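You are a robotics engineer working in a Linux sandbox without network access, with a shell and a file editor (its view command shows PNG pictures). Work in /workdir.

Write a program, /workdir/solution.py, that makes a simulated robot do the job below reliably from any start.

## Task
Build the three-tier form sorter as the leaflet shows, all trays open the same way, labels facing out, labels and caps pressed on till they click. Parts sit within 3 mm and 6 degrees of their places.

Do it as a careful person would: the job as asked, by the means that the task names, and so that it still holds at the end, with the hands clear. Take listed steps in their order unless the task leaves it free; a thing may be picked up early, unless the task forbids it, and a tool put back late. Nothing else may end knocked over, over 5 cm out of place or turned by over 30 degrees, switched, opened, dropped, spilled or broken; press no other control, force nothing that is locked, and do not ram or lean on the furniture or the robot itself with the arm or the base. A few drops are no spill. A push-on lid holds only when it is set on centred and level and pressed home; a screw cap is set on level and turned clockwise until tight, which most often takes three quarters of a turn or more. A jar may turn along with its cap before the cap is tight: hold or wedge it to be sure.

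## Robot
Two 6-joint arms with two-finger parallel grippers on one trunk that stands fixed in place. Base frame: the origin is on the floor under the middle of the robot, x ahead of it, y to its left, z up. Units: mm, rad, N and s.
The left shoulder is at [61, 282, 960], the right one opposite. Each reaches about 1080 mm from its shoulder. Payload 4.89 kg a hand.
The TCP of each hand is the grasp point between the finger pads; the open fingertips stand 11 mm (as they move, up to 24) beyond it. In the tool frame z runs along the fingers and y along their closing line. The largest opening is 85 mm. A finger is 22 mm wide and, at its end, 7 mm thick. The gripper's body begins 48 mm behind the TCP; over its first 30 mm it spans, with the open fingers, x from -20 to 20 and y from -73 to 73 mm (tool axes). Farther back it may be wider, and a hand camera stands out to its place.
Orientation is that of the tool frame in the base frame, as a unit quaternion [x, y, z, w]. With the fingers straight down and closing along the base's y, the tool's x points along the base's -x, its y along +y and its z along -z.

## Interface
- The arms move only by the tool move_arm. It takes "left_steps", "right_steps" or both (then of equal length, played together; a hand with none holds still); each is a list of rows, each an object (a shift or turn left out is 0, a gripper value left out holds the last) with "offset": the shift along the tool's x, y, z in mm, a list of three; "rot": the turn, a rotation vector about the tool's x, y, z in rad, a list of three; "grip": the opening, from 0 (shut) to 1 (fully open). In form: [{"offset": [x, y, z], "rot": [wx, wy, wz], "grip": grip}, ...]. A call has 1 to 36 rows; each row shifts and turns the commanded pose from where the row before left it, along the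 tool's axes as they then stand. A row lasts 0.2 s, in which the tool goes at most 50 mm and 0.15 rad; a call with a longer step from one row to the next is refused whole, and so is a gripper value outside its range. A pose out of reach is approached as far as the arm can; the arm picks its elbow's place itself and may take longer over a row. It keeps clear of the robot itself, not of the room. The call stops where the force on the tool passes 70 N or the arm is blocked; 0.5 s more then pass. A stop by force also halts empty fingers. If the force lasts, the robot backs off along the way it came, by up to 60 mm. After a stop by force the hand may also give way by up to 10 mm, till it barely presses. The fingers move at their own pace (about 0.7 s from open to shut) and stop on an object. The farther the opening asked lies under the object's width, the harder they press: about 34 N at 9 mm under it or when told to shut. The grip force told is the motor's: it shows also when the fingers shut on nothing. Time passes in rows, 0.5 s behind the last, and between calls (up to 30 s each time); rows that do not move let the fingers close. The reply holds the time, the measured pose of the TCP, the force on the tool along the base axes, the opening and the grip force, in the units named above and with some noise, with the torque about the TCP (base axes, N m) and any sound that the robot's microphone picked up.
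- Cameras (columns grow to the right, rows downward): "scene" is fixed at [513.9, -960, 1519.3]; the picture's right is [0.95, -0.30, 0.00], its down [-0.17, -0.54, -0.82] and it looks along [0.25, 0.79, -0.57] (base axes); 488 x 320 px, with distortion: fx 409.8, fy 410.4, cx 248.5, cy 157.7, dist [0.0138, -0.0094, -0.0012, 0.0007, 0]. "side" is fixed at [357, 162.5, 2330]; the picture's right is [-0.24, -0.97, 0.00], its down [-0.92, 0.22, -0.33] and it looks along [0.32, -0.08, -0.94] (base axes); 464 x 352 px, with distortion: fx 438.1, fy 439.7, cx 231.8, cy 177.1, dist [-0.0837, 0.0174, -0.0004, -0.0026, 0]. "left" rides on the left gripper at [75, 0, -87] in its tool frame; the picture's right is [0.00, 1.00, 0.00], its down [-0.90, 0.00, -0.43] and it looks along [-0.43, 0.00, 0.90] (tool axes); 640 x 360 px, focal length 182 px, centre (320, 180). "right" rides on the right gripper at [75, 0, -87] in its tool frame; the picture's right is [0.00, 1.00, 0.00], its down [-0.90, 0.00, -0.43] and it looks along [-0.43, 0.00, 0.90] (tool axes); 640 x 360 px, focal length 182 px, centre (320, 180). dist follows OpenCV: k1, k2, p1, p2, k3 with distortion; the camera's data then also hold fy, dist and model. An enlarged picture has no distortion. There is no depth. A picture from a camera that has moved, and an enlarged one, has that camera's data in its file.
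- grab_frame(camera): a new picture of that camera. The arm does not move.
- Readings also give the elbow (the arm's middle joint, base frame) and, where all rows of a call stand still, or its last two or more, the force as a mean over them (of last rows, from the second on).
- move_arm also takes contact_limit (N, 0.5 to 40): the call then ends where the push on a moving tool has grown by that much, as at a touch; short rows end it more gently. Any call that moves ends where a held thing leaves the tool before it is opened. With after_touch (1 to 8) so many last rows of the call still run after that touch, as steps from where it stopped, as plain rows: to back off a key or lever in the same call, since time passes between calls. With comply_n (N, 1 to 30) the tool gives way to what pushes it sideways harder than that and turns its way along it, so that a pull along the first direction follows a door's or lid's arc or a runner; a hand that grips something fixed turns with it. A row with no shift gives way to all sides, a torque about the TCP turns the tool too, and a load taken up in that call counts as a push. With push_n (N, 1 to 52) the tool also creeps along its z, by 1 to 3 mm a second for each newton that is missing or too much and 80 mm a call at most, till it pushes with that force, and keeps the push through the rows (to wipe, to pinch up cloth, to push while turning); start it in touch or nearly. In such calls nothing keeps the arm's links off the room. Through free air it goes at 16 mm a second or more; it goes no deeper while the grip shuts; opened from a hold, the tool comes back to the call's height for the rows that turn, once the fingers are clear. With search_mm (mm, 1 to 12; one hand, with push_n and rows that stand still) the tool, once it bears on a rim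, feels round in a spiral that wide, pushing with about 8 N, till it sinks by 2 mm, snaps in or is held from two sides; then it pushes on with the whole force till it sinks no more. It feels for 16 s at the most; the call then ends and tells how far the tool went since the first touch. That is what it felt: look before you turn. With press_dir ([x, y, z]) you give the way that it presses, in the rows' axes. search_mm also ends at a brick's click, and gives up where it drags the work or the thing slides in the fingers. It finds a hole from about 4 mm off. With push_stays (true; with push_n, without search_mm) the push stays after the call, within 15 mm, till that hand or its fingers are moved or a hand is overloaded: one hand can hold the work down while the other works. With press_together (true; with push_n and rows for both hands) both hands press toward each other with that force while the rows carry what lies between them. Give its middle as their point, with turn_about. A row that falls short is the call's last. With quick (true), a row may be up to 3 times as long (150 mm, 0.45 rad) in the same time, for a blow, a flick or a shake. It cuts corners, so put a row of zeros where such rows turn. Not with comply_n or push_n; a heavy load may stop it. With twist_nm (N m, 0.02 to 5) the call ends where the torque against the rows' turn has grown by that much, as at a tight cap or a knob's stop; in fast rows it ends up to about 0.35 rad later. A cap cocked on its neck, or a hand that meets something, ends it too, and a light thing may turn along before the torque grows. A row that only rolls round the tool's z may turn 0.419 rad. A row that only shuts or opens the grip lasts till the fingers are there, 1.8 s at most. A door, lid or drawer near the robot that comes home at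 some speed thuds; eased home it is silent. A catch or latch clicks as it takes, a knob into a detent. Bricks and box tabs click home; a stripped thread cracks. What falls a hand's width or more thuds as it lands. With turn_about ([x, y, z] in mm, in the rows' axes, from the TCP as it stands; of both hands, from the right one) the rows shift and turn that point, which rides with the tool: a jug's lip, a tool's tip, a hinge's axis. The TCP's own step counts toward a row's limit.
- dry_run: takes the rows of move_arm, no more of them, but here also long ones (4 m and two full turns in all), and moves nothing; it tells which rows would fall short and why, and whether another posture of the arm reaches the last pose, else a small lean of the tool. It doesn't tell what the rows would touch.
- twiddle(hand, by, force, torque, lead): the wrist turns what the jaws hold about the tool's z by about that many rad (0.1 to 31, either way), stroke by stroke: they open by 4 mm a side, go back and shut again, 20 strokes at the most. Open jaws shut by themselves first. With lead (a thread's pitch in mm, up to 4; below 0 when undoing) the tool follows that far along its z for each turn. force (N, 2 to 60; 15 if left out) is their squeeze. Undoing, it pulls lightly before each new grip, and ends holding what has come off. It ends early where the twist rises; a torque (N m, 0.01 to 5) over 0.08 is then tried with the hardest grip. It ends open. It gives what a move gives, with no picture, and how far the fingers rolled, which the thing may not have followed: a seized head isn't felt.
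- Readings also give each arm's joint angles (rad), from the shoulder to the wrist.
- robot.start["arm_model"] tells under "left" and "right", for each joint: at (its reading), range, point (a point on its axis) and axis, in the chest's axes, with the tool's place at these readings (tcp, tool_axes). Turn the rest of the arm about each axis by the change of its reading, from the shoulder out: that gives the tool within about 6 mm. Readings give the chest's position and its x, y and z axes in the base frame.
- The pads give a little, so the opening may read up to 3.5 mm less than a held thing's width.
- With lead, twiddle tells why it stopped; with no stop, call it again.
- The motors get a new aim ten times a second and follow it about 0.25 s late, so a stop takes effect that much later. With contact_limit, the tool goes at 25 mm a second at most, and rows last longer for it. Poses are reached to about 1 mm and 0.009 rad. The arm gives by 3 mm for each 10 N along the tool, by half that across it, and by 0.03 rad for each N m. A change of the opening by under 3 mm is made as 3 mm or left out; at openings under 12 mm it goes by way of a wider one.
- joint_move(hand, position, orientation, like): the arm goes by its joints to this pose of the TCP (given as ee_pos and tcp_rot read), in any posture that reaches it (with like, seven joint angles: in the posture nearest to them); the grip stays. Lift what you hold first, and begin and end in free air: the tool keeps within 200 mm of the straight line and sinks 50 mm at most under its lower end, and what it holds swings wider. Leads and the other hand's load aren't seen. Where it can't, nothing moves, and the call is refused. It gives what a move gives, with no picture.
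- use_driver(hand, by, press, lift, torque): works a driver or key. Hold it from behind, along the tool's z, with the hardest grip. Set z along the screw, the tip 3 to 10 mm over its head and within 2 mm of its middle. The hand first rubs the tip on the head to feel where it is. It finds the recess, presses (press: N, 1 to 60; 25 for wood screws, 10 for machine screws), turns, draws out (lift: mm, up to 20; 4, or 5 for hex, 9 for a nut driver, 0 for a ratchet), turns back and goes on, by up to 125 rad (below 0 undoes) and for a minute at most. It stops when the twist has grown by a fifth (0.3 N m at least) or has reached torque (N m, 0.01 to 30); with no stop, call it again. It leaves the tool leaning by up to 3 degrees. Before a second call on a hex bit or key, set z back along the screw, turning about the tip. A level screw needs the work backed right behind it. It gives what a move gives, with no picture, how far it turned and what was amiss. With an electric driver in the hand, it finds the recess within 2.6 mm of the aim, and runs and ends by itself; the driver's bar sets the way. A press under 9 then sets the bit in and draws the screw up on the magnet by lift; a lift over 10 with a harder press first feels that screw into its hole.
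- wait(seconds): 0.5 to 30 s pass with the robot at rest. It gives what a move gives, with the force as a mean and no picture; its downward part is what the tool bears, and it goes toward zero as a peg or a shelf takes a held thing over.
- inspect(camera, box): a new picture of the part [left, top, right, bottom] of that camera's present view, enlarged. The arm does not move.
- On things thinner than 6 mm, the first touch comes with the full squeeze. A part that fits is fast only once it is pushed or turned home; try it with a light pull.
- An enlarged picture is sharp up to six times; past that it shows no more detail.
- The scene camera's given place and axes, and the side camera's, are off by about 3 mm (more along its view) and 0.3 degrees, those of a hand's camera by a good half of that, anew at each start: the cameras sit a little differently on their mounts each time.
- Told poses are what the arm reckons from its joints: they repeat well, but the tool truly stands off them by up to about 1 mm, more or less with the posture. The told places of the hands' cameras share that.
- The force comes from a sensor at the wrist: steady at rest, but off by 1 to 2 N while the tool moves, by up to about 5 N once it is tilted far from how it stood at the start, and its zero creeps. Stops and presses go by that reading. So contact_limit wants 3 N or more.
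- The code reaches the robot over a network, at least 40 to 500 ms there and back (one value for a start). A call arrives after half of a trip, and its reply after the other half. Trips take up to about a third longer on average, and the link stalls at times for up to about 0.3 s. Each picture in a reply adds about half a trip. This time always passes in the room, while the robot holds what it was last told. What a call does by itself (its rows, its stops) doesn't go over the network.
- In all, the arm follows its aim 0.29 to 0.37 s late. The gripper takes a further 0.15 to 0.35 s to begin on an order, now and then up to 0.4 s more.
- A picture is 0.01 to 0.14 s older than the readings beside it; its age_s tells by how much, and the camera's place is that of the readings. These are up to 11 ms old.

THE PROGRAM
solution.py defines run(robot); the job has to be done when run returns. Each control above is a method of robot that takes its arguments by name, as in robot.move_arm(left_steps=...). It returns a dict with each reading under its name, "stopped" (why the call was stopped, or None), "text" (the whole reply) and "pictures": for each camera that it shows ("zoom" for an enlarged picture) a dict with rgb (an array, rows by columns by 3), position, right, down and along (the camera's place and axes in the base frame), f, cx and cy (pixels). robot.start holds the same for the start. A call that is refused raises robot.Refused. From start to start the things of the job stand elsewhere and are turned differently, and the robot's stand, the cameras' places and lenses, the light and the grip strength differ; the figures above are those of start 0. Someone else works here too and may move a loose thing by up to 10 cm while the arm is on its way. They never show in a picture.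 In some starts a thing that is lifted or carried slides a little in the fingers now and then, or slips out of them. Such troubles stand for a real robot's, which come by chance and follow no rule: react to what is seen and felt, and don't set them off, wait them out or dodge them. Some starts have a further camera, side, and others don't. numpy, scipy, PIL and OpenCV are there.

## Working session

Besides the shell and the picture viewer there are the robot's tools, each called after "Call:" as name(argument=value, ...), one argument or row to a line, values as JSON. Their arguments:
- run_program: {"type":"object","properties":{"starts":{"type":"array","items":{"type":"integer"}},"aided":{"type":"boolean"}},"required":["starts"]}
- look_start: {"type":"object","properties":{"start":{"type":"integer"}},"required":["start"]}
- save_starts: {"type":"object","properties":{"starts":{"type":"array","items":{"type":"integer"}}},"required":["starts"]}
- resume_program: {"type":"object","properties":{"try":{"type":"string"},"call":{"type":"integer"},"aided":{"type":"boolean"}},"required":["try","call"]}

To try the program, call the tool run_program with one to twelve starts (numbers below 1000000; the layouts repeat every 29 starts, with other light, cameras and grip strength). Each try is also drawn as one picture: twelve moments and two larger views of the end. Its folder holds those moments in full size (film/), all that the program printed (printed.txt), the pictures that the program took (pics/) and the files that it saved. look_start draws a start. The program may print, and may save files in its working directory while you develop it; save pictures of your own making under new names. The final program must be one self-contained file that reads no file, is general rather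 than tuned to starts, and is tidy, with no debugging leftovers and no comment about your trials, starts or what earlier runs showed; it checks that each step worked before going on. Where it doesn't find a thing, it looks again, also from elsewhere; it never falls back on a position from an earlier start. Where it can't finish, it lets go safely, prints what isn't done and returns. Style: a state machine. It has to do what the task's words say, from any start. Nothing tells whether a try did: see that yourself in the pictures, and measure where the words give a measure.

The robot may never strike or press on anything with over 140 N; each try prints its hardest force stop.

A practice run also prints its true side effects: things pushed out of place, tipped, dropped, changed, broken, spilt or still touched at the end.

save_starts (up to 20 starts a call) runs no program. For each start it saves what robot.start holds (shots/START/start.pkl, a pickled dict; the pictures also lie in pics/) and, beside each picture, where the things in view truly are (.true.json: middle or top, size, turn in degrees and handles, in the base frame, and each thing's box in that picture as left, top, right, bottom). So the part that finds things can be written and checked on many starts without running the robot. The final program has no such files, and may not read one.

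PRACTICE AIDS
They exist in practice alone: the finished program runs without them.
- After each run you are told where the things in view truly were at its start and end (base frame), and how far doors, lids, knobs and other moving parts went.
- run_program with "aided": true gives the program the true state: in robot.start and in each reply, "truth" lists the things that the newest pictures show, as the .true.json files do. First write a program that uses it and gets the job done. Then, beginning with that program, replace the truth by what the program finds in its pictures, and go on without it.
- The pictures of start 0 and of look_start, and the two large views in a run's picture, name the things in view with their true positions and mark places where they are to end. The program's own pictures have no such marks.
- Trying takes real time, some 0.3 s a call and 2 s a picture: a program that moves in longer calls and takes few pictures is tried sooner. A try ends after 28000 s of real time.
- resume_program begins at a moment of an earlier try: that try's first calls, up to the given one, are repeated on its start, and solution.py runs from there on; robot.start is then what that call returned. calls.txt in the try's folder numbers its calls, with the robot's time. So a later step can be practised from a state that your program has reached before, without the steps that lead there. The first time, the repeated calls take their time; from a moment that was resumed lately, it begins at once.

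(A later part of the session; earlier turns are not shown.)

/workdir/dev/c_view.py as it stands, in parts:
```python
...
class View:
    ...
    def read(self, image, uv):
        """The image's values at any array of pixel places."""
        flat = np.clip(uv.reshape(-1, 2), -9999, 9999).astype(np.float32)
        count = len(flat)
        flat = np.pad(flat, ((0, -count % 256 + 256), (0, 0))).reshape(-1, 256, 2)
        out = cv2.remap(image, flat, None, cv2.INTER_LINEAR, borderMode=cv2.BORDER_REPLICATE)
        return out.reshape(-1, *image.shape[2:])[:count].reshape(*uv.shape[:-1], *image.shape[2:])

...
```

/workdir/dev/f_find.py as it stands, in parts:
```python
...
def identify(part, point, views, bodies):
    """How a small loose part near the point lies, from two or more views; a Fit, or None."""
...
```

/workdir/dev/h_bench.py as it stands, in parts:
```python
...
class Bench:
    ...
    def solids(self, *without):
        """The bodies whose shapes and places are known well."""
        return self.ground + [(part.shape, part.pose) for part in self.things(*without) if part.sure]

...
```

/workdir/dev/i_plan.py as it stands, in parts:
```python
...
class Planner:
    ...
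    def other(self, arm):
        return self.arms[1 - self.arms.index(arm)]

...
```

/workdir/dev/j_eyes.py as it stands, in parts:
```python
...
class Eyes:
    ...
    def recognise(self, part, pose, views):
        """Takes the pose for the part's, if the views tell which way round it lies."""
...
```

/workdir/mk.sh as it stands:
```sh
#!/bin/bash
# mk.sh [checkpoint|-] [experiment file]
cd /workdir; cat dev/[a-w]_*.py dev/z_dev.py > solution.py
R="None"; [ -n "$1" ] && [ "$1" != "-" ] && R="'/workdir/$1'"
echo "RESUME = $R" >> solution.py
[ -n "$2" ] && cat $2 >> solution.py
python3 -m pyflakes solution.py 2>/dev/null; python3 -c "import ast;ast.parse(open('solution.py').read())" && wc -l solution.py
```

```bash
cd /workdir; cat dev/j_eyes.py dev/k_work.py dev/z_dev.py
```

```text
# ----------------------------------------------------------------- looking

OVERVIEWS = [((620, 230, 1050), 0.35), ((540, 190, 1130), 0.5), ((680, 260, 1100), 0.25)]
PARKING = (420, 300, 1070)
PATCHES = {"label": (9, 330, 2600), "cap": (11, 130, 1000)}


class Eyes:
    """Takes the hands' cameras to where they are needed and keeps the bench up to date."""

    def __init__(self, bench, arms, planner):
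        self.bench, self.arms, self.planner = bench, arms, planner

    def view(self, arm, point=None, radius=0.0):
        picture = arm.picture(point, radius)
        hands = [(hand_shape(round(min(each.opening, 85))), each.pose) for each in self.arms]
        return View(picture, told_camera(picture) @ arm.trim, hands)

    def bring(self, arm, pose, opening=None):
        """Takes an arm to a pose by a free way."""
        if opening is not None and abs(opening - arm.opening) < 3:
            opening = None
        arm.travel(self.planner.route(arm, pose, opening), opening)

    def park(self, arm):
        place = np.array(PARKING) * (1, arm.kinematics.side, 1)
        if np.linalg.norm(arm.pose[:3, 3] - place) > 20:
            roll = arm.kinematics.solve(arm.pose)[0][0, 5]
            self.bring(arm, frame(place, turn(Z * np.clip(roll, -1.5, 1.5) * -arm.kinematics.side) @ DOWN))

    def look_from(self, point, distance, merit, *without):
        """Brings the handier camera to bear on a point; gives the arm, or None."""
        bodies = self.bench.solids(*without) + self.bench.backdrop
        for arm in sorted(self.arms, key=lambda each: -each.kinematics.side * point[1]):
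            if arm.load is None:
                self.park(self.planner.other(arm))
                pose = self.planner.vantage(arm, point, distance, merit, bodies)
                if pose is not None:
                    self.bring(arm, pose)
                    return arm
        return None

    def overview(self, attempt):
        """A whole picture by each hand from high over the table's front."""
        place, pitch = OVERVIEWS[attempt % len(OVERVIEWS)]
        for arm in self.arms:
            self.bring(arm, frame(np.array(place) * (1, arm.kinematics.side, 1), turn(-Y * pitch) @ DOWN), 85)
        return [self.view(arm) for arm in self.arms]

    def survey(self, attempt):
        """Finds the table, the trays, the racks with what they hold, and the loose parts."""
        bench = self.bench
        views = self.overview(attempt)
        for arm in self.arms:
            arm.calibrate()
        for arm, view in zip(self.arms, views):
            view.move(arm.camera(arm.pose))
        bench.table = find_table(views, TABLE_HEIGHT)
        bench.ground = [(Shape([[(0, 750), (-1200, 0), (-40, 0)]], pitch=5000), bench.table)]
        bench.backdrop = find_backdrop(views, bench.table, 385)
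        for part in bench.parts:
            part.pose, part.sure = None, False
        for tray, level in zip(bench.trays, TABLE_HEIGHT + np.array([0, BOARD_TOP, BOARD_TOP])):
            tray.pose, tray.sure = find_tray(tray, views, level), True
            if tray.pose is None:
                raise Setback(f"the {tray.name} is not seen")
        for side in (-1, 1):
            views += self.survey_rack(side, attempt)
        self.sight(views)
        keep('survey', part='', views=views, bodies=bench.solids(), pose=None)

    def survey_rack(self, side, attempt):
        bench, views = self.bench, []
        along, across = bench.table[:3, 0], bench.table[:3, 1]
        base = bench.trays[0].pose[:3, 3]
        middle = base + side * 410 * across + 30 * Z
        for lean in (-0.45, 0.3):
            wanted = unit(Z + lean * along - side * 0.2 * (1 + attempt) * across)
            arm = self.look_from(middle, 280, lambda way: 6 * way @ wanted)
            if arm is not None:
                views += [self.view(arm, middle + step * along, 95) for step in (-80, 80)]
        views += [self.view(arm)] if arm is not None else []
        guess = find_rack(views, bench.table, base, side)
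        if guess is None:
            raise Setback("a rack is not seen")
        rack = fit(rack_shape(side), guess, views, (4, 4, 0.3, 0, 0, 0.02), bench.solids()).pose
        bench.ground.append((rack_shape(side), rack))
        stock = [(bench.risers, frame((x, 0, RAIL_TOP + 20)), 2) for x in RAIL_RISERS]
        stock += [(bench.caps, frame((x, 0, RAIL_TOP + 7)), 2) for x in RAIL_CAPS]
        stock += [([bench.divider], flat_frame(0, -HOLDER_Y, BOARD_TOP + 20, np.pi / 2), 15)] * (side < 0)
        for parts, slot, play in stock:
            part = next((each for each in parts if each.pose is None), None)
            if part is not None:
                found = fit(part.shape, rack @ slot, views, (play, 2, 0.5, 0, 0, 0), bench.solids(), rack[:3, :3])
                note("stock", part.name, found.pose, found.share, found.count, self.painted(part, found.pose, views))
                if found.share > 0.45 and self.painted(part, found.pose, views) > 0.6:
                    part.pose, part.sure = found.pose, True
        return views

    def painted(self, part, pose, views):
        """The share of a part's visible bulk that shows its colour."""
        if part.colour == "pale":
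            return 1.0
        points = apply(pose, part.shape.points * (0.8, 0.8, 0) + 4 * Z if part in self.bench.trays
                       else 0.75 * part.shape.points)
        shown = [view.shows(part.colour, points[view.sees(points, self.bench.solids(part))]) for view in views]
        return float(np.concatenate(shown).mean()) if sum(map(len, shown)) > 5 else 0.0

    def sightings(self, part, views):
        """Places where the views show a patch like the part that no known thing accounts for."""
        bench = self.bench
        known = [apply(other.pose, other.shape.points) for other in bench.things()
                 if other.sure and (other.colour == part.colour or other is bench.divider)]
        shape, pose = bench.backdrop[1]
        known.append(apply(pose, shape.points[shape.points[:, 0] < 0] * (0, 1, 0.95) + (0, 0, 14)))
        points = []
        for view in views:
            for uv in view.blobs(part.colour, TABLE_HEIGHT + 12, *PATCHES[part.name.split()[-1]], known):
                ray = view.rays(uv)
                point = bench.surface(view.eye, ray)
                if point is not None and point[2] > TABLE_HEIGHT - 2:
                    point = point + ray * 9 / min(ray[2], -0.3)
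                    if clearance(point[None, None], 0.0, bench.backdrop, 1.0)[0] > -12:
                        points.append(point)
        places, points = [], np.reshape(points, (-1, 3))
        while len(points):
            near = np.linalg.norm(points[:, None] - points, axis=2) < 1.1 * part.shape.size
            group = near[near.sum(1).argmax()]
            places.append((int(group.sum()), points[group].mean(0)))
            points = points[~group]
        return places

    def sight(self, views, votes=2):
        """Gives rough places to those labels and caps that have none."""
        bench = self.bench
        for parts in [[label] for label in bench.labels] + [bench.caps]:
            if all(part.pose is not None for part in parts):
                continue
            for count, point in self.sightings(parts[0], views):
                missing = [part for part in parts if part.pose is None]
                taken = [part.pose[:3, 3] for part in parts if part.pose is not None and not part.held]
                note("sighting", parts[0].name, count, point)
                if missing and count >= votes and all(np.linalg.norm(point - other) > 15 for other in taken):
                    missing[0].pose = frame(point)

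    def examine(self, part):
        """Looks at a sighted part from several sides till it is clear how it lies."""
        bench, views, pose = self.bench, [], None
        point = part.pose[:3, 3].copy()

        def merit(way):
            apart = min([angle_between(way, view.eye - point) for view in views] + [0.9])
            sideways = 0.0 if pose is None else abs(way @ pose[:3, 2])
            return 2 * apart + sideways - 2 * abs(angle_between(way, Z) - 0.62)

        for _ in range(5):
            arm = self.look_from(point, 185, merit, part)
            if arm is None:
                break
            views.append(self.view(arm, point, 62))
            if len(views) >= 3:
                pose = identify(part, point, views, bench.solids(part))
                if pose is None or self.recognise(part, pose, views):
                    break
        keep("examine", part=part.name, point=point, views=views, bodies=bench.solids(part), pose=part.pose)
        if not part.sure:
            part.pose = None
            raise Setback(f"it is not clear how the {part.name} lies")
        self.sight(views)
        for other in bench.things():
            if not other.sure and np.linalg.norm(other.pose[:3, 3] - point) < 55:
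                self.recognise(other, identify(other, other.pose[:3, 3], views, bench.solids(other)), views)

    def recognise(self, part, pose, views):
        """Takes the pose for the part's, if the views tell which way round it lies."""
        if pose is not None and part in self.bench.labels:
            pose = label_facing(part, pose, views, self.bench.solids(part))
        if pose is not None:
            part.pose, part.sure = self.bench.settled(part, pose), True
            note("recognised", part.name, pose, part.pose)
        return pose is not None

    def refit(self, part, views, spread, *hiding):
        """Fits a part where it is thought to be; gives the pose, or None if it isn't there."""
        found = fit(part.shape, part.pose, views, spread, self.bench.solids(part) + list(hiding))
        painted = self.painted(part, found.pose, views)
        note("refit", part.name, found.pose[:3, 3] - part.pose[:3, 3], rotvec(found.pose[:3, :3] @ part.pose[:3, :3].T), found.share, found.count, painted)
        keep("refit", part=part.name, views=views, prior=part.pose, pose=found.pose, bodies=self.bench.solids(part) + list(hiding))
        return found.pose if found.share > 0.35 and found.count > 12 and painted > 0.4 else None

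    def in_hand(self, arm, views):
        """Brings the hold on the arm's load up to date with what the views show."""
        part = arm.load
        pose, pads = arm.pose @ inverse(arm.hold), apply(arm.pose, (0, 0, finger_tip(arm.opening) - 8))
        droop = 0.06 if part in self.bench.trays else 0.01
        close, wide = (fit(part.shape, pose, views, spread, (), arm.pose[:3, :3], pads) for spread in
                       ((1.2, 0.3, 1.2, droop, 0.05, 0.01), (8, 0.5, 8, droop, 0.3, 0.02)))
        found = wide if wide.share > close.share + 0.08 else close
        D = inverse(arm.pose) @ found.pose @ arm.hold
        note("in hand", part.name, D[:3, 3], rotvec(D[:3, :3]), close.share, wide.share, found.count)
        keep("hand", part=part.name, views=views, prior=pose, pose=found.pose, bodies=[], tool=arm.pose)
        if found.share < 0.25:
            raise Setback(f"the {part.name} is not seen in the hand")
        arm.hold = inverse(found.pose) @ arm.pose


# ------------------------------------------------------- the state machine

HOVER = 45.0


class Builder:
    """Works through the leaflet. Each state is a method that returns the next state."""

    def __init__(self, robot):
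        self.bench = Bench()
        self.arms = [Arm(robot, hand) for hand in HANDS]
        self.planner = Planner(self.bench, self.arms)
        self.eyes = Eyes(self.bench, self.arms, self.planner)
        self.todo = list(self.bench.steps)
        self.setbacks = 0
        self.part = self.move = self.place = None

    def run(self, state):
        while state is not None:
            checkpoint(self, state)
            try:
                state = state()
            except Setback as setback:
                print(f"Setback: {setback}")
                self.setbacks += 1
                state = self.recover if self.setbacks < 3 else self.give_up

    def survey(self):
        self.eyes.survey(self.setbacks)
        self.bench.trays[0].seat = np.eye(4)
        return self.choose

    def choose(self):
        """Picks the part for the next step and plans its next move."""
        if not self.todo:
            return self.finish
        bench, step = self.bench, self.todo[0]
        goal = bench.goal(step)
        loose = [part for part in step.choices if part.seat is None]
        known = [part for part in loose if part.pose is not None]
        if not known:
            raise Setback(f"no {loose[0].name} has been found")
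        aside = 2 * (goal[:3, 3] - bench.trays[0].pose[:3, 3]) * (0, 2, 0)
        known.sort(key=lambda part: np.linalg.norm(part.pose[:3, 3] - goal[:3, 3] - aside))
        for part in known:
            self.part = part
            near = [other for other in bench.things() if not other.sure
                    and np.linalg.norm(other.pose[:3, 3] - part.pose[:3, 3]) < 50 + other.shape.size]
            if not part.sure:
                return self.examine
            self.move = self.planner.plan(part, goal, False)
            if (self.move is None or self.move.cost > 6) and part.kind.rests:
                self.move = self.planner.plan(part, goal, True)
            if self.move is not None:
                note("move", step.name, self.move.arm.hand, self.move.cost, self.move.width, self.move.final, self.move.pick, self.move.place)
                return self.fetch
            if near:
                self.part = near[0]
                return self.examine
        raise Setback(f"no way is found to take the {step.name}")

    def examine(self):
        self.eyes.examine(self.part)
        return self.choose

    def fetch(self):
        """Looks at the part once more from right over it, grips it and lifts it."""
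        part, move, arm = self.part, self.move, self.move.arm
        large = part.shape.size > 50
        spare = self.planner.spare(move.pick, move.width, self.bench.obstacles(part), 24)
        opening = min(move.width + max(spare, move.spare), 85)
        self.eyes.park(self.planner.other(arm))
        self.eyes.bring(arm, raised(move.pick, HOVER), opening)
        view = self.eyes.view(arm, None if large else part.pose[:3, 3], part.shape.size + 14)
        found = self.eyes.refit(part, [view], (3, 3, 0.4, 0.005, 0.005, 0.02 if large else 0.1 * (abs(part.pose[2, 2]) < 0.9 or part in self.bench.labels)))
        if found is None:
            part.sure = False
            raise Setback(f"the {part.name} is not where it was")
        pick = found @ inverse(part.pose) @ move.pick
        part.pose = found
        arm.go(raised(pick, 22))
        if arm.feel(pick, 8):
            arm.go(raised(pick, HOVER))
            raise Setback(f"the fingers met something beside the {part.name}")
        miss = inverse(pick) @ arm.pose
        arm.grip(max(move.width - 9, 0))
        note("gripped", miss[:3, 3], rotvec(miss[:3, :3]), arm.opening, arm.force)
        if not move.width - 4.5 < arm.opening < move.width + 2.5:
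            arm.grip(opening)
            arm.go(raised(pick, HOVER))
            part.sure = False
            raise Setback(f"the {part.name} was not gripped as meant")
        arm.load, part.held = part, True
        arm.hold = move.hold @ frame(miss[:3, 3] * (1, 0, 1), turn(Y * rotvec(miss[:3, :3])))
        arm.go(shifted(arm.pose, Z * 35))
        note("lifted", arm.opening, arm.force)
        if large:
            self.eyes.in_hand(arm, [self.eyes.view(arm)])
        return self.carry

    def carry(self):
        """Brings the part over its place and looks at both."""
        part, move, arm = self.part, self.move, self.move.arm
        step, large = self.todo[0], self.part.shape.size > 50
        support = self.bench.trays[step.tier]
        place = self.planner.placing(arm, self.bench.goal(step) if move.final else move.place, move.width)
        if place is None:
            raise Setback(f"the {part.name} can't be set down as it is held")
        above = Z * (part.kind.entry + 12 if move.final else 25)
        self.eyes.bring(arm, shifted(place, above) @ arm.hold)
        views = [self.eyes.view(arm)] if move.final else []
        if not large:
            views.append(self.eyes.view(arm, place[:3, 3] + 0.6 * above, part.shape.size + 16))
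        self.eyes.in_hand(arm, views if large else views[-1:])
        if move.final:
            found = self.eyes.refit(support, views, (3, 3, 1, 0.004, 0.004, 0.015), (part.shape, arm.pose @ inverse(arm.hold)))
            if found is None:
                raise Setback(f"the {support.name} is not where it was")
            place = found @ inverse(support.pose) @ place
            self.bench.move_tower(support, found)
        self.place = place
        return self.set_down

    def set_down(self):
        """Lowers the part till it bears, and lets go if it is deep enough."""
        part, move, arm = self.part, self.move, self.move.arm
        tool = self.place @ arm.hold
        arm.go(shifted(tool, Z * ((part.kind.entry if move.final else 0) + 4)))
        note("over", arm.pose[:3, 3] - tool[:3, 3], rotvec(arm.pose[:3, :3] @ tool[:3, :3].T), arm.force)
        touched = arm.feel(shifted(tool, -3 * Z), 6 if move.final else 3)
        note("down", touched, arm.pose[:3, 3] - tool[:3, 3], rotvec(arm.pose[:3, :3] @ tool[:3, :3].T), arm.force, arm.heard)
        if arm.pose[2, 3] - tool[2, 3] > 3.5:
            arm.push(10, 3, search_mm=4)
            note("searched", arm.pose[:3, 3] - tool[:3, 3], arm.force, arm.heard)
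        if arm.pose[2, 3] - tool[2, 3] > 3.5:
            arm.go(shifted(arm.pose, Z * (part.kind.entry + 12)))
            raise Setback(f"the {part.name} does not go in")
        arm.grip(move.width + self.planner.spare(arm.pose, move.width, self.bench.obstacles(part), 16))
        arm.load, part.held, part.pose = None, False, self.place
        arm.go(raised(arm.pose, HOVER))
        return self.check if move.final else self.choose

    def check(self):
        part, arm, step = self.part, self.move.arm, self.todo[0]
        view = self.eyes.view(arm, None if part.shape.size > 50 else part.pose[:3, 3], part.shape.size + 14)
        found = self.eyes.refit(part, [view], (1.5, 1.5, 2, 0.02, 0.02, 0.02))
        if found is None:
            raise Setback(f"the {part.name} is not seen in its place")
        if part in self.bench.labels + self.bench.caps:
            return self.press
        return self.tick

    def press(self):
        """Presses a label or a cap home with the shut fingertips."""
        part, step = self.part, self.todo[0]
        top = apply(part.pose, Z * part.shape.most[2])
        options = [(*self.planner.pressing(arm, top, self.bench.obstacles(part)), arm) for arm in self.arms]
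        tool, cost, arm = min(options, key=lambda option: option[1] + 0.5 * (option[2] is not self.move.arm))
        note("press", arm.hand, tool, cost)
        self.eyes.park(self.planner.other(arm))
        self.eyes.bring(arm, shifted(tool, 20 * Z), 0)
        arm.grip(0)
        arm.feel(shifted(tool, -2 * Z), 4)
        note("touch", arm.pose[:3, 3] - tool[:3, 3], arm.force, arm.heard)
        for force in (18, 32, 50):
            stopped = arm.push(force, 5)
            note("pushed", force, arm.pose[:3, 3] - tool[:3, 3], arm.force, arm.heard, stopped)
            if arm.heard:
                break
        arm.go(shifted(tool, 30 * Z))
        return self.tick

    def tick(self):
        step = self.todo.pop(0)
        self.part.seat, self.setbacks = step.seat, 0
        print(f"Done: {step.name}")
        return self.choose

    def recover(self):
        return self.give_up

    def finish(self):
        for arm in self.arms:
            self.eyes.park(arm)

    def give_up(self):
        print("Not done:", ", ".join(step.name for step in self.todo))


# ---- development only
import pickle, os, json, time
np.set_printoptions(precision=2, suppress=True, linewidth=200)
DEV = dict(calls=0, kept=0, clock=0.0)
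def _fmt(x):
    if isinstance(x, np.ndarray):
        if x.shape == (4, 4): return f"<{x[0,3]:.1f} {x[1,3]:.1f} {x[2,3]:.1f} x{x[:3,0].round(2)} z{x[:3,2].round(2)}>"
        return str(x.round(3 if np.abs(x).max() < .2 else 1).tolist()).replace(',', '')
    if isinstance(x, (float, np.floating)): return f"{x:.2f}"
    return str(x)
def note(*a):
    open('log.txt', 'a').write(f"{DEV['calls']:4d} " + ' '.join(map(_fmt, a)) + '\n')
def _slim(v):
    return dict(jpg=cv2.imencode('.png', np.clip(np.exp(v.tone) - 14, 0, 255).round().astype(np.uint8))[1] if not hasattr(v, 'raw') else cv2.imencode('.png', v.raw)[1], f=v.f, cx=v.cx + .5, cy=v.cy + .5, camera=v.camera, blockers=[_body(b) for b in v.blockers])
def _body(b): return (dict(b[0].__dict__), b[1])
def keep(tag, **kw):
    kw['views'] = [_slim(v) for v in kw['views']]; kw['bodies'] = [_body(b) for b in kw['bodies']]
    pickle.dump(kw, open(f"k{DEV['calls']:04d}_{tag}.pkl", 'wb'))
_vi = View.__init__
def _vinit(s, picture, *a):
    s.raw = np.ascontiguousarray(np.asarray(picture['rgb'])[..., :3]); _vi(s, picture, *a)
View.__init__ = _vinit
class Counted:
    def __init__(s, r): s._r = r; s.start = r.start; s.Refused = r.Refused
    def __getattr__(s, n):
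        f = getattr(s._r, n)
        def g(**kw):
            DEV['calls'] += 1
            r = f(**kw); DEV['clock'] = r.get('clock', DEV['clock']); DEV['last'] = r
            extra = {k: v for k, v in r.items() if v and k not in ('text', 'pictures', 'truth', 'clock') and not k.startswith(('left', 'right', 'chest', 'stopped in'))}
            if extra and n == 'move_arm': note('   reply', extra)
            return r
        return g
def _dump(o, b):
    if isinstance(o, Part): return ('P', b.bench.parts.index(o))
    if isinstance(o, Arm): return ('A', b.arms.index(o))
    if isinstance(o, Step): return ('S', o.name)
    if isinstance(o, Shape): return ('H', dict(o.__dict__))
    if isinstance(o, Move): return ('M', [_dump(x, b) for x in o])
    if type(o) is list: return ('L', [_dump(x, b) for x in o])
    if type(o) is tuple: return ('T', [_dump(x, b) for x in o])
    return ('V', o)
def _load(t, b):
    k, o = t
    if k == 'H': s = Shape.__new__(Shape); s.__dict__.update(o); return s
    if k in 'LTM': o = [_load(x, b) for x in o]
    return dict(P=lambda: b.bench.parts[o], A=lambda: b.arms[o], S=lambda: next(s for s in b.bench.steps if s.name == o), M=lambda: Move(*o), T=lambda: tuple(o)).get(k, lambda: o)()
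SKIP = ('bench', 'arms', 'planner', 'eyes', 'robot', 'kinematics', 'kind', 'shape', 'steps', 'parts')
def _objs(b): return [b, b.bench, b.eyes, *b.arms, *b.bench.parts]
def checkpoint(b, state):
    note('==', state.__name__, f"t={DEV['clock']:.0f} cpu={time.process_time():.0f}")
    pickle.dump(dict(state=state.__name__, start={k: v for k, v in b.arms[0].robot.start.items() if k != 'pictures'} | {'pictures': {k: dict(p, rgb=np.zeros(p['rgb'].shape[:2] + (0,))) for k, p in b.arms[0].robot.start['pictures'].items()}},
                     objs=[{k: _dump(v, b) for k, v in o.__dict__.items() if k not in SKIP} for o in _objs(b)]), open(f"c{DEV['calls']:04d}.pkl", 'wb'))
    if DEV.get('until') and DEV['until'](b, state): raise SystemExit
def restore(robot, path):
    c = pickle.load(open(path, 'rb')); robot.start = c['start']; b = Builder(robot)
    for o, d in zip(_objs(b), c['objs']): o.__dict__.update({k: _load(v, b) for k, v in d.items()})
    return b, getattr(b, c['state'])
def run(robot):
    robot = Counted(robot)
    if RESUME:
        DEV['calls'] = int(RESUME[-8:-4]); b, state = restore(robot, RESUME)
    else:
        b = Builder(robot); state = b.survey
    try:
        if 'experiment' in globals(): state = experiment(b, state)
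        b.run(state)
    except SystemExit: pass
```

```bash
cd /workdir; cat tmp/kv.py tmp/t11.py tmp/fake.py tmp/x1.py tmp/x2.py; cat tmp/lib.py; ls runs | tail -30
```

```text
exec(open('/workdir/tmp/fake.py').read())
def note(*a): pass
def keep(*a,**k): pass
def _shape(b):
    s=Shape.__new__(Shape); s.__dict__.update(b[0]); return (s,b[1])
def kload(f):
    k=pickle.load(open(f,'rb'))
    k['views']=[View(dict(v,rgb=cv2.imdecode(v['jpg'],1)),v['camera'],[_shape(b) for b in v['blockers']]) for v in k['views']]
    k['bodies']=[_shape(b) for b in k['bodies']]; return k
def shape_of(name):
    return {'label':LABEL_SHAPE,'cap':CAP_SHAPE,'riser':RISER_SHAPE,'divider':DIVIDER_SHAPE,'tray':TOP_TRAY if 'red' in name else PLAIN_TRAY}[name.split()[-1]]
def kims(f,crop=False):
    k=kload(f); out=[]
    for v in k['views']:
        a=draw(v,[(shape_of(k['part']),k['pose'])] if k['pose'] is not None else [],blockers=k['bodies'])
        cv2.putText(a,f.split('/')[-2][4:]+' '+os.path.basename(f)[:-4],(135 if crop else 3,14),0,.5,(255,255,255),1)
        out.append(a[:,130:510] if crop else a)
    return out
if __name__=='__main__':
    a=sys.argv[1:]; crop=a[0]=='-c'; a=a[crop:]
    sheet([i for f in a for i in kims(f,crop)],'tmp/a.png',5 if crop else 3,320 if crop else 533)
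exec(open('tmp/kv.py').read().split("if __name__")[0])
import re
class K0: pass
DEBUG=[0] if sys.argv[1]=='cap' else False
ims=[]; what=sys.argv[1]
for f in sorted(glob.glob('runs/01[34]*/k*examine.pkl')):
    k=pickle.load(open(f,'rb'))
    if what not in k['part']: continue
    k=kload(f); n=int(re.search(r'start(\d+)',f)[1]); kd=K0(); kd.shape=shape_of(k['part']); p=Part(k['part'],kd,'black' if what=='cap' else k['part'].split()[0])
    t0=time.time(); r=identify(p,k['point'],k['views'][:3],k['bodies']); dt=time.time()-t0
    T=[t for t in truth(n%29) if np.linalg.norm(np.array(t['centre'])-k['point'])<22 and what in t['name']]
    if r is None: print(n,f[-15:-12],k['part'],None); continue
    P=r.pose; fc=''
    if what=='label':
        Q=label_facing(p,P,k['views'],k['bodies']); fc=Q is not None; P=Q if fc else P
    c=apply(P,(0,0,-4 if what=='cap' else 0))
    print(n,f[-15:-12],k['part'],f'{r.share:.2f} n{r.count} tilt {np.degrees(angle_between(P[:3,2],Z)):.0f} x.z {P[2,0]:.2f}',fc,*[f"| err {(c-t['centre']).round(1)} tilt {t['tilt']}" for t in T],f'{dt:.1f}s')
    if what=='cap':
        ims.append(np.dstack([(128+120*DEBUG[-1][1].worth/abs(DEBUG[-1][1].worth).max()).astype(np.uint8)]*3))
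        for v in k['views'][:2]:
            a=draw(v,[(p.shape,P)],blockers=k['bodies']); u=v.project(k['point']).astype(int)
            a=np.pad(a,((200,200),(200,200),(0,0)))[u[1]+130:u[1]+270,u[0]+130:u[0]+270].copy(); cv2.putText(a,f'{n} {f[-15:-12]}',(3,14),0,.5,(255,255,255),1); ims.append(a)
if ims: sheet(ims,'tmp/a.png',9,176)
exec(open('/workdir/tmp/lib.py').read())
class FakeRobot:
    def __init__(s,n): s.start=pickle.load(open(f'/workdir/shots/{n}/start.pkl','rb'))
def truth(n):
    T={}
    for f in glob.glob(f'/workdir/shots/{n}/pics/*.true.json'):
        for t in json.load(open(f))['things']: T[(t['name'],tuple(t['centre']))]=t
    return list(T.values())
def why(pl,p,pose=None):
    b=pl.bench; k=p.kind; B=b.obstacles(p); pose=p.pose if pose is None else pose
    tools=((pose@k.turns)[:,None]@k.holds).reshape(-1,4,4); W=np.tile(np.rint(k.widths),len(k.turns))
    h=pl.hand_costs(tools,W,B,SPARE); h0=pl.hand_costs(tools,W,b.ground[:1],SPARE); print('   hand ok',np.isfinite(h).sum(),'table only',np.isfinite(h0).sum(),'in table frame',(inverse(b.table)@pose)[:3,3].round())
    for a in pl.arms:
        q,room=a.kinematics.solve(tools); ok=np.isfinite(h0)&(room>.04)
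        print('   ',a.hand,'reach',ok.sum(),'and hand',(ok&np.isfinite(h)).sum())
        for j,(sh,P) in enumerate(B):
            if ok.any():
                n1=(clearance(*a.link_balls(q[ok]),[(sh,P)],30.)<=0).sum(); n2=(~np.isfinite(pl.hand_costs(tools[ok],W[ok],[(sh,P)],SPARE))).sum()
                if n1 or n2: print('      body',j,apply(P,sh.middle).round(),round(sh.size),'links',n1,'hand',n2)
def why2(pl,p,goal):
    b=pl.bench; k=p.kind; B=b.obstacles(p)
    c,t=pl.hold_costs(k,p.pose,k.holds,k.widths,B); ok=np.isfinite(c); print('   first',ok.sum(1))
    C=np.array([pl.hold_costs(k,s,k.holds,k.widths,B)[0] for s in pl.stages(p)]); L=pl.hold_costs(k,goal,k.holds,k.widths,B)[0]
    print('   last',np.isfinite(L).sum(1),'stage&first',np.isfinite(C+c).any((1,2)).reshape(3,-1,12).sum(2).tolist(),'stage&last',np.isfinite(C+L).any((1,2)).reshape(3,-1,12).sum(2).tolist())
DEV['until']=lambda b,s: len(b.todo)<len(b.bench.steps)-2
def experiment(b, state):
    b.survey(); checkpoint(b, b.choose)
    todo = [(p, p.pose.copy()) for p in b.bench.things() if not p.sure]
    for p, P in todo:
        p.pose, p.sure = P, False
        try: b.eyes.examine(p)
        except Setback as e: note(p.name, e)
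import glob,sys,pickle,json,time,os
os.environ.setdefault('OPENBLAS_NUM_THREADS','1')
for _f in sorted(glob.glob('/workdir/dev/[a-w]_*.py')): exec(compile(open(_f).read(),_f,'exec'))
from PIL import Image
sys.path.insert(0,'/workdir/tmp'); from sh import sheet
np.set_printoptions(precision=2,suppress=True,linewidth=170)
def rgb_of(v,gamma=.8): return np.clip(((np.exp(v.tone)-14).clip(0)/255)**gamma*255,0,255).astype(np.uint8)
def draw(v,items,a=None,up=1,blockers=()):
    if a is None: a=cv2.resize(rgb_of(v),None,fx=up,fy=up,interpolation=cv2.INTER_CUBIC)
    for k,(shape,pose) in enumerate(items):
        L=shape.outline(apply(inverse(pose),v.eye)); P=apply(pose,L[:,0]); P=P[v.sees(P,blockers)]
        for u in (v.project(P)+.5)*up-.5: cv2.circle(a,(int(u[0]*16),int(u[1]*16)),12,[(255,255,0),(0,255,255),(255,0,255)][k%3],-1,cv2.LINE_AA,4)
    return a
def load_png(stem):
    p=json.load(open(stem+'.json')); p['rgb']=np.array(Image.open(stem+'.png')); return p
def desc(T):
    return f"[{T[0,3]:.2f} {T[1,3]:.2f} {T[2,3]:.2f}] yaw {np.degrees(yaw_of(T)):.2f} tilt {np.degrees(angle_between(T[:3,2],Z)):.2f}"
003_start10
004_start10
005_start10
006_start10
007_start10
008_start10
009_start10
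010_start10
011_start10
012_start29
012_start31
012_start34
012_start38
012_start40
012_start44
013_start29
013_start31
013_start34
013_start38
013_start40
014_start0
014_start12
014_start15
014_start18
014_start21
014_start23
014_start4
014_start7
```

```bash
cd /workdir; python3 - <<'E'
import re
s=open('dev/j_eyes.py').read()
s=s.replace("""                pose = identify(part, point, views, bench.solids(part))
                if pose is None or self.recognise(part, pose, views):
                    break
""","""                found = identify(part, point, views, bench.solids(part))
                pose = found.pose if found else None
                if pose is None or self.recognise(part, pose, views):
                    break
""")
s=s.replace("""                self.recognise(other, identify(other, other.pose[:3, 3], views, bench.solids(other)), views)
""","""                found = identify(other, other.pose[:3, 3], views, bench.solids(other))
                self.recognise(other, found.pose if found else None, views)
""")
open('dev/j_eyes.py','w').write(s)
E
echo "DEV['until']=lambda b,s: len(b.todo)<len(b.bench.steps)-7" > tmp/x1.py; ./mk.sh - tmp/x1.py; python3 tmp/t11.py label 2>&1 | tail -32
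```

```text
1906 solution.py
29 030 blue label 0.83 n232 tilt 90 x.z 1.00 True | err [ 0.4 -0.2 -0.9] tilt 90 0.8s
31 030 blue label 0.92 n226 tilt 91 x.z 1.00 True | err [ 0.1 -0.3 -1.6] tilt 90 0.6s
34 030 blue label 0.65 n238 tilt 3 x.z 0.05 True | err [ 0.8  0.4 -1.9] tilt 0 0.9s
38 030 blue label 0.85 n229 tilt 90 x.z 1.00 True | err [-0.  -1.6 -1. ] tilt 90 0.7s
40 032 blue label 0.88 n240 tilt 89 x.z 1.00 True | err [-0.3  0.2 -0.9] tilt 90 0.8s
0 030 blue label 0.72 n317 tilt 89 x.z 1.00 True | err [0.3 0.4 0.5] tilt 90 0.9s
0 036 green label 0.73 n325 tilt 120 x.z 0.87 True | err [ 1.2  0.2 -0.4] tilt 119 0.9s
0 042 red label 0.72 n325 tilt 84 x.z 0.96 True | err [ 0.5  0.9 -0.2] tilt 84 0.9s
12 030 blue label 0.86 n238 tilt 0 x.z -0.00 True | err [ 0.3  0.2 -0.5] tilt 0 0.9s
12 036 green label 0.68 n306 tilt 91 x.z 1.00 True | err [-0.3 -0.2  0.3] tilt 90 0.8s
12 042 red label 0.56 n232 tilt 8 x.z 0.14 True | err [-0.   1.  -1.4] tilt 0 0.8s
15 032 blue label 0.68 n317 tilt 88 x.z 1.00 True | err [-0.1  0.4  0.3] tilt 90 0.9s
15 042 green label 0.71 n289 tilt 90 x.z 1.00 True | err [ 1.  -0.6 -0.2] tilt 90 0.9s
15 048 red label 0.72 n322 tilt 91 x.z 1.00 True | err [-0.2 -1.  -0.2] tilt 90 0.9s
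18 030 blue label 0.78 n320 tilt 91 x.z 1.00 True | err [-0.   1.1  0.1] tilt 90 0.8s
18 036 green label 0.77 n321 tilt 2 x.z 0.03 True | err [-0.4  1.4  0.1] tilt 0 0.9s
18 042 red label 0.82 n316 tilt 63 x.z 0.89 True | err [-0.1  0.9  0. ] tilt 62 0.9s
21 030 blue label 0.73 n235 tilt 0 x.z 0.00 True | err [ 0.6  0.1 -0.8] tilt 0 0.8s
21 036 green label 0.83 n276 tilt 90 x.z 1.00 True | err [ 0.  -0.  -0.8] tilt 90 0.8s
21 046 red label 0.88 n231 tilt 89 x.z 1.00 True | err [-0.4  0.7 -1.1] tilt 90 0.8s
23 030 blue label 0.80 n218 tilt 91 x.z 1.00 True | err [-0.2  0.3 -1.5] tilt 90 0.8s
23 038 green label 0.80 n257 tilt 91 x.z 1.00 True | err [ 0.3  0.  -0.5] tilt 90 0.8s
23 044 red label 0.77 n321 tilt 85 x.z 0.97 True | err [-0.3 -0.1 -0.2] tilt 86 0.8s
4 030 blue label 0.77 n232 tilt 90 x.z 1.00 True | err [ 1.  -0.6 -1. ] tilt 90 0.6s
4 036 green label 0.74 n326 tilt 82 x.z 0.98 True | err [-0.2 -0.2  0.4] tilt 81 0.8s
4 042 red label 0.73 n322 tilt 84 x.z 0.98 True | err [-0.4  0.1 -0. ] tilt 83 0.8s
7 030 blue label 0.81 n231 tilt 92 x.z 1.00 True | err [-0.   0.8 -1. ] tilt 90 0.7s
7 036 green label 0.79 n324 tilt 129 x.z 0.78 True | err [-0.4  0.5 -0.7] tilt 128 0.8s
7 042 red label 0.89 n261 tilt 91 x.z 1.00 True | err [ 0.5  0.4 -0.7] tilt 90 0.8s
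```

Call:
run_program(
  starts=[0,4,7,10,12,18],
)

```text
start 0: the program ran to its end; ended at 75 s after 39 calls; force stops 0; side effects: fs blue label is still touched; picture: runs/015_start0/film.png
truly, at the start (base frame, mm): blue form tray middle [830.0, 50.0, 758.0], turned -96.0 degrees; riser middle [713.0, 444.0, 784.0], turned -93.0 degrees; riser middle [672.0, -347.0, 784.0], turned -88.0 degrees; riser middle [759.0, 442.0, 784.0], turned -93.0 degrees; riser middle [943.0, 432.0, 784.0], turned -93.0 degrees; green form tray middle [819.0, 288.0, 766.0], turned -93.0 degrees; riser middle [718.0, -345.0, 784.0], turned -88.0 degrees; riser middle [805.0, 439.0, 784.0], turned -93.0 degrees; riser middle [902.0, -339.0, 784.0], turned -88.0 degrees; riser middle [764.0, -344.0, 784.0], turned -88.0 degrees; red form tray middle [782.0, -193.0, 766.0], turned -88.0 degrees; divider middle [789.0, -393.0, 768.0], turned 2.0 degrees; blue label clip middle [1090.0, 369.0, 746.0], turned -132.0 degrees; green label clip middle [927.0, 521.0, 750.0], turned -173.0 degrees; red label clip middle [856.0, 513.0, 754.0], turned -67.0 degrees; corner cap middle [851.0, 437.0, 767.0], turned 177.0 degrees
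truly, at the end (base frame, mm): blue form tray middle [830.0, 50.0, 758.0], turned -96.0 degrees; riser middle [713.0, 444.0, 784.0], turned -93.0 degrees; riser middle [672.0, -347.0, 784.0], turned -88.0 degrees; riser middle [759.0, 442.0, 784.0], turned -93.0 degrees; riser middle [943.0, 432.0, 784.0], turned -93.0 degrees; green form tray middle [819.0, 288.0, 766.0], turned -93.0 degrees; riser middle [718.0, -345.0, 784.0], turned -88.0 degrees; riser middle [805.0, 439.0, 784.0], turned -93.0 degrees; riser middle [902.0, -339.0, 784.0], turned -88.0 degrees; riser middle [764.0, -344.0, 784.0], turned -88.0 degrees; red form tray middle [782.0, -193.0, 766.0], turned -88.0 degrees; divider middle [789.0, -393.0, 768.0], turned 2.0 degrees; blue label clip middle [642.0, 161.0, 768.0], turned -72.0 degrees; green label clip middle [927.0, 521.0, 750.0], turned -173.0 degrees; red label clip middle [856.0, 513.0, 754.0], turned -67.0 degrees; corner cap middle [851.0, 437.0, 767.0], turned 177.0 degrees
Setback: the blue label is not seen in the hand
Not done: blue label, rear left riser on the blue tray, rear right riser on the blue tray, front left riser on the blue tray, front right riser on the blue tray, green tray, green label, rear left riser on the green tray, rear right riser on the green tray, front left riser on the green tray, front right riser on the green tray, red tray, divider, red label, rear left cap on the red tray, rear right cap on the red tray, front left cap on the red tray, front right cap on the red tray

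start 4: the program ran to its end; ended at 109 s after 64 calls; force stops 0; side effects: none; picture: runs/015_start4/film.png
truly, at the start (base frame, mm): blue form tray middle [849.0, 73.0, 758.0], turned -89.0 degrees; riser middle [668.0, 447.0, 784.0], turned -85.0 degrees; riser middle [725.0, -317.0, 784.0], turned -85.0 degrees; riser middle [714.0, 451.0, 784.0], turned -85.0 degrees; riser middle [897.0, 467.0, 784.0], turned -85.0 degrees; green form tray middle [795.0, 307.0, 766.0], turned -85.0 degrees; riser middle [771.0, -313.0, 784.0], turned -85.0 degrees; riser middle [760.0, 455.0, 784.0], turned -85.0 degrees; riser middle [954.0, -298.0, 784.0], turned -85.0 degrees; riser middle [817.0, -309.0, 784.0], turned -85.0 degrees; red form tray middle [827.0, -158.0, 766.0], turned -85.0 degrees; divider middle [843.0, -357.0, 768.0], turned 5.0 degrees; blue label clip middle [1072.0, 452.0, 746.0], turned -16.0 degrees; green label clip middle [878.0, 560.0, 750.0], turned -28.0 degrees; red label clip middle [658.0, 535.0, 751.0], turned 55.0 degrees; corner cap middle [806.0, 459.0, 767.0], turned -175.0 degrees
truly, at the end (base frame, mm): blue form tray middle [851.0, 73.0, 758.0], turned -89.0 degrees; riser middle [725.0, -317.0, 784.0], turned -85.0 degrees; green form tray middle [795.0, 307.0, 766.0], turned -85.0 degrees; riser middle [771.0, -313.0, 784.0], turned -85.0 degrees; riser middle [954.0, -298.0, 784.0], turned -85.0 degrees; riser middle [817.0, -309.0, 784.0], turned -85.0 degrees; red form tray middle [827.0, -158.0, 766.0], turned -85.0 degrees; divider middle [843.0, -357.0, 768.0], turned 5.0 degrees; blue label clip middle [737.0, 72.0, 766.0], turned -89.0 degrees; green label clip middle [878.0,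 560.0, 750.0], turned -28.0 degrees; red label clip middle [658.0, 535.0, 751.0], turned 55.0 degrees; corner cap middle [908.0, -302.0, 767.0], turned -175.0 degrees; corner cap middle [862.0, -306.0, 767.0], turned -175.0 degrees; label board middle [790.0, 367.0, 752.0], turned -85.0 degrees; divider board middle [832.0, -218.0, 752.0], turned -85.0 degrees; form sorter leaflet middle [1109.0, 69.0, 873.0], turned -86.0 degrees
Setback: the left arm fell short: None
Not done: blue label, rear left riser on the blue tray, rear right riser on the blue tray, front left riser on the blue tray, front right riser on the blue tray, green tray, green label, rear left riser on the green tray, rear right riser on the green tray, front left riser on the green tray, front right riser on the green tray, red tray, divider, red label, rear left cap on the red tray, rear right cap on the red tray, front left cap on the red tray, front right cap on the red tray

start 7: the program ran to its end; ended at 161 s after 75 calls; force stops 0; side effects: none; picture: runs/015_start7/film.png
truly, at the start (base frame, mm): blue form tray middle [843.0, -8.0, 758.0], turned -88.0 degrees; riser middle [718.0, 381.0, 784.0], turned -91.0 degrees; riser middle [744.0, -414.0, 784.0], turned -86.0 degrees; riser middle [764.0, 380.0, 784.0], turned -91.0 degrees; riser middle [948.0, 378.0, 784.0], turned -91.0 degrees; green form tray middle [831.0, 229.0, 766.0], turned -91.0 degrees; riser middle [790.0, -411.0, 784.0], turned -86.0 degrees; riser middle [810.0, 380.0, 784.0], turned -91.0 degrees; riser middle [974.0, -400.0, 784.0], turned -86.0 degrees; riser middle [836.0, -408.0, 784.0], turned -86.0 degrees; red form tray middle [850.0, -257.0, 766.0], turned -86.0 degrees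; divider middle [862.0, -457.0, 768.0], turned 4.0 degrees; blue label clip middle [1084.0, 366.0, 746.0], turned 25.0 degrees; green label clip middle [865.0, 461.0, 751.0], turned 177.0 degrees; red label clip middle [707.0, 426.0, 754.0], turned 25.0 degrees; corner cap middle [1013.0, 347.0, 749.0], turned 38.0 degrees
truly, at the end (base frame, mm): blue form tray middle [844.0, -8.0, 758.0], turned -88.0 degrees; riser middle [718.0, 381.0, 784.0], turned -91.0 degrees; riser middle [744.0, -414.0, 784.0], turned -86.0 degrees; riser middle [764.0, 380.0, 784.0], turned -91.0 degrees; riser middle [948.0, 378.0, 784.0], turned -91.0 degrees; green form tray middle [831.0, 229.0, 766.0], turned -91.0 degrees; riser middle [790.0, -411.0, 784.0], turned -86.0 degrees; riser middle [810.0, 380.0, 784.0], turned -91.0 degrees; riser middle [974.0, -400.0, 784.0], turned -86.0 degrees; riser middle [836.0, -408.0, 784.0], turned -86.0 degrees; red form tray middle [850.0, -257.0, 766.0], turned -86.0 degrees; divider middle [862.0, -457.0, 768.0], turned 4.0 degrees; blue label clip middle [729.0, -12.0, 766.0], turned -88.0 degrees; green label clip middle [865.0, 461.0, 751.0], turned 177.0 degrees; red label clip middle [707.0, 426.0, 754.0], turned 25.0 degrees; corner cap middle [1013.0, 347.0, 749.0], turned 38.0 degrees
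Setback: the left arm fell short: None
Not done: blue label, rear left riser on the blue tray, rear right riser on the blue tray, front left riser on the blue tray, front right riser on the blue tray, green tray, green label, rear left riser on the green tray, rear right riser on the green tray, front left riser on the green tray, front right riser on the green tray, red tray, divider, red label, rear left cap on the red tray, rear right cap on the red tray, front left cap on the red tray, front right cap on the red tray

start 10: the program ran to its end; ended at 95 s after 61 calls; force stops 0; side effects: none; picture: runs/015_start10/film.png
truly, at the start (base frame, mm): blue form tray middle [832.0, -6.0, 758.0], turned -89.0 degrees; riser middle [723.0, 408.0, 784.0], turned -94.0 degrees; riser middle [701.0, -383.0, 784.0], turned -92.0 degrees; riser middle [769.0, 406.0, 784.0], turned -94.0 degrees; riser middle [952.0, 394.0, 784.0], turned -94.0 degrees; green form tray middle [827.0, 251.0, 766.0], turned -94.0 degrees; riser middle [747.0, -385.0, 784.0], turned -92.0 degrees; riser middle [814.0, 403.0, 784.0], turned -94.0 degrees; riser middle [931.0, -393.0, 784.0], turned -92.0 degrees; riser middle [793.0, -387.0, 784.0], turned -92.0 degrees; red form tray middle [822.0, -238.0, 766.0], turned -92.0 degrees; divider middle [814.0, -438.0, 768.0], turned -2.0 degrees; blue label clip middle [1077.0, 300.0, 746.0], turned -107.0 degrees; green label clip middle [772.0, 466.0, 754.0], turned -34.0 degrees; red label clip middle [879.0, 464.0, 754.0], turned 80.0 degrees; corner cap middle [995.0, 410.0, 749.0], turned -150.0 degrees
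truly, at the end (base frame, mm): blue form tray middle [833.0, -7.0, 758.0], turned -89.0 degrees; riser middle [723.0, 408.0, 784.0], turned -94.0 degrees; riser middle [701.0, -383.0, 784.0], turned -92.0 degrees; riser middle [769.0, 406.0, 784.0], turned -94.0 degrees; riser middle [952.0, 394.0, 784.0], turned -94.0 degrees; green form tray middle [827.0, 251.0, 766.0], turned -94.0 degrees; riser middle [747.0, -385.0, 784.0], turned -92.0 degrees; riser middle [814.0, 403.0, 784.0], turned -94.0 degrees; riser middle [931.0, -393.0, 784.0], turned -92.0 degrees; riser middle [793.0, -387.0, 784.0], turned -92.0 degrees; red form tray middle [822.0, -238.0, 766.0], turned -92.0 degrees; divider middle [814.0, -438.0, 768.0], turned -2.0 degrees; blue label clip middle [718.0, -9.0, 766.0], turned -89.0 degrees; green label clip middle [772.0, 466.0, 754.0], turned -34.0 degrees; red label clip middle [879.0, 464.0, 754.0], turned 80.0 degrees; corner cap middle [995.0, 410.0, 749.0], turned -150.0 degrees
Setback: the left arm fell short: None
Not done: blue label, rear left riser on the blue tray, rear right riser on the blue tray, front left riser on the blue tray, front right riser on the blue tray, green tray, green label, rear left riser on the green tray, rear right riser on the green tray, front left riser on the green tray, front right riser on the green tray, red tray, divider, red label, rear left cap on the red tray, rear right cap on the red tray, front left cap on the red tray, front right cap on the red tray

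start 12: the program ran to its end; ended at 71 s after 50 calls; force stops 0; side effects: none; picture: runs/015_start12/film.png
truly, at the start (base frame, mm): blue form tray middle [858.0, 0.0, 758.0], turned -94.0 degrees; riser middle [739.0, 398.0, 784.0], turned -95.0 degrees; riser middle [687.0, -374.0, 784.0], turned -91.0 degrees; riser middle [785.0, 394.0, 784.0], turned -95.0 degrees; riser middle [968.0, 377.0, 784.0], turned -95.0 degrees; green form tray middle [840.0, 238.0, 766.0], turned -95.0 degrees; riser middle [733.0, -375.0, 784.0], turned -91.0 degrees; riser middle [830.0, 389.0, 784.0], turned -95.0 degrees; riser middle [917.0, -379.0, 784.0], turned -91.0 degrees; riser middle [779.0, -376.0, 784.0], turned -91.0 degrees; red form tray middle [805.0, -226.0, 766.0], turned -91.0 degrees; divider middle [801.0, -426.0, 768.0], turned -1.0 degrees; blue label clip middle [947.0, 429.0, 758.0], turned -5.0 degrees; green label clip middle [729.0, 454.0, 754.0], turned -42.0 degrees; red label clip middle [858.0, 437.0, 758.0], turned -5.0 degrees; corner cap middle [876.0, 385.0, 767.0], turned 175.0 degrees
truly, at the end (base frame, mm): blue form tray middle [856.0, 0.0, 758.0], turned -94.0 degrees; riser middle [739.0, 398.0, 784.0], turned -95.0 degrees; riser middle [687.0, -374.0, 784.0], turned -91.0 degrees; riser middle [785.0, 394.0, 784.0], turned -95.0 degrees; riser middle [968.0, 377.0, 784.0], turned -95.0 degrees; green form tray middle [840.0, 238.0, 766.0], turned -95.0 degrees; riser middle [733.0, -375.0, 784.0], turned -91.0 degrees; riser middle [830.0, 389.0, 784.0], turned -95.0 degrees; riser middle [917.0, -379.0, 784.0], turned -91.0 degrees; riser middle [779.0, -376.0, 784.0], turned -91.0 degrees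; red form tray middle [805.0, -226.0, 766.0], turned -91.0 degrees; divider middle [801.0, -426.0, 768.0], turned -1.0 degrees; blue label clip middle [742.0, 8.0, 766.0], turned -94.0 degrees; green label clip middle [729.0, 454.0, 754.0], turned -42.0 degrees; red label clip middle [858.0, 437.0, 758.0], turned -5.0 degrees; corner cap middle [876.0, 385.0, 767.0], turned 175.0 degrees
Setback: the left arm fell short: None
Not done: blue label, rear left riser on the blue tray, rear right riser on the blue tray, front left riser on the blue tray, front right riser on the blue tray, green tray, green label, rear left riser on the green tray, rear right riser on the green tray, front left riser on the green tray, front right riser on the green tray, red tray, divider, red label, rear left cap on the red tray, rear right cap on the red tray, front left cap on the red tray, front right cap on the red tray

start 18: the program ran to its end; ended at 118 s after 73 calls; force stops 0; side effects: none; picture: runs/015_start18/film.png
truly, at the start (base frame, mm): blue form tray middle [834.0, 15.0, 758.0], turned -90.0 degrees; riser middle [697.0, 399.0, 784.0], turned -90.0 degrees; riser middle [696.0, -377.0, 784.0], turned -88.0 degrees; riser middle [743.0, 399.0, 784.0], turned -90.0 degrees; riser middle [927.0, 400.0, 784.0], turned -90.0 degrees; green form tray middle [812.0, 250.0, 766.0], turned -90.0 degrees; riser middle [742.0, -375.0, 784.0], turned -88.0 degrees; riser middle [789.0, 400.0, 784.0], turned -90.0 degrees; riser middle [926.0, -368.0, 784.0], turned -88.0 degrees; riser middle [788.0, -374.0, 784.0], turned -88.0 degrees; red form tray middle [804.0, -223.0, 766.0], turned -88.0 degrees; divider middle [813.0, -423.0, 768.0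], turned 2.0 degrees; blue label clip middle [1012.0, 334.0, 746.0], turned 9.0 degrees; green label clip middle [722.0, 449.0, 758.0], turned 0.0 degrees; red label clip middle [662.0, 477.0, 750.0], turned 91.0 degrees; corner cap middle [988.0, 237.0, 749.0], turned -176.0 degrees
truly, at the end (base frame, mm): blue form tray middle [834.0, 15.0, 758.0], turned -90.0 degrees; riser middle [697.0, 399.0, 784.0], turned -90.0 degrees; riser middle [696.0, -377.0, 784.0], turned -88.0 degrees; riser middle [743.0, 399.0, 784.0], turned -90.0 degrees; riser middle [927.0, 400.0, 784.0], turned -90.0 degrees; green form tray middle [812.0, 250.0, 766.0], turned -90.0 degrees; riser middle [742.0, -375.0, 784.0], turned -88.0 degrees; riser middle [789.0, 400.0, 784.0], turned -90.0 degrees; riser middle [926.0, -368.0, 784.0], turned -88.0 degrees; riser middle [788.0, -374.0, 784.0], turned -88.0 degrees; red form tray middle [804.0, -223.0, 766.0], turned -88.0 degrees; divider middle [813.0, -423.0, 768.0], turned 2.0 degrees; blue label clip middle [719.0, 14.0, 766.0], turned -90.0 degrees; green label clip middle [722.0, 449.0, 758.0], turned 0.0 degrees; red label clip middle [662.0, 477.0, 750.0], turned 91.0 degrees; corner cap middle [988.0, 237.0, 749.0], turned -176.0 degrees
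Setback: the left arm fell short: None
Not done: blue label, rear left riser on the blue tray, rear right riser on the blue tray, front left riser on the blue tray, front right riser on the blue tray, green tray, green label, rear left riser on the green tray, rear right riser on the green tray, front left riser on the green tray, front right riser on the green tray, red tray, divider, red label, rear left cap on the red tray, rear right cap on the red tray, front left cap on the red tray, front right cap on the red tray
```

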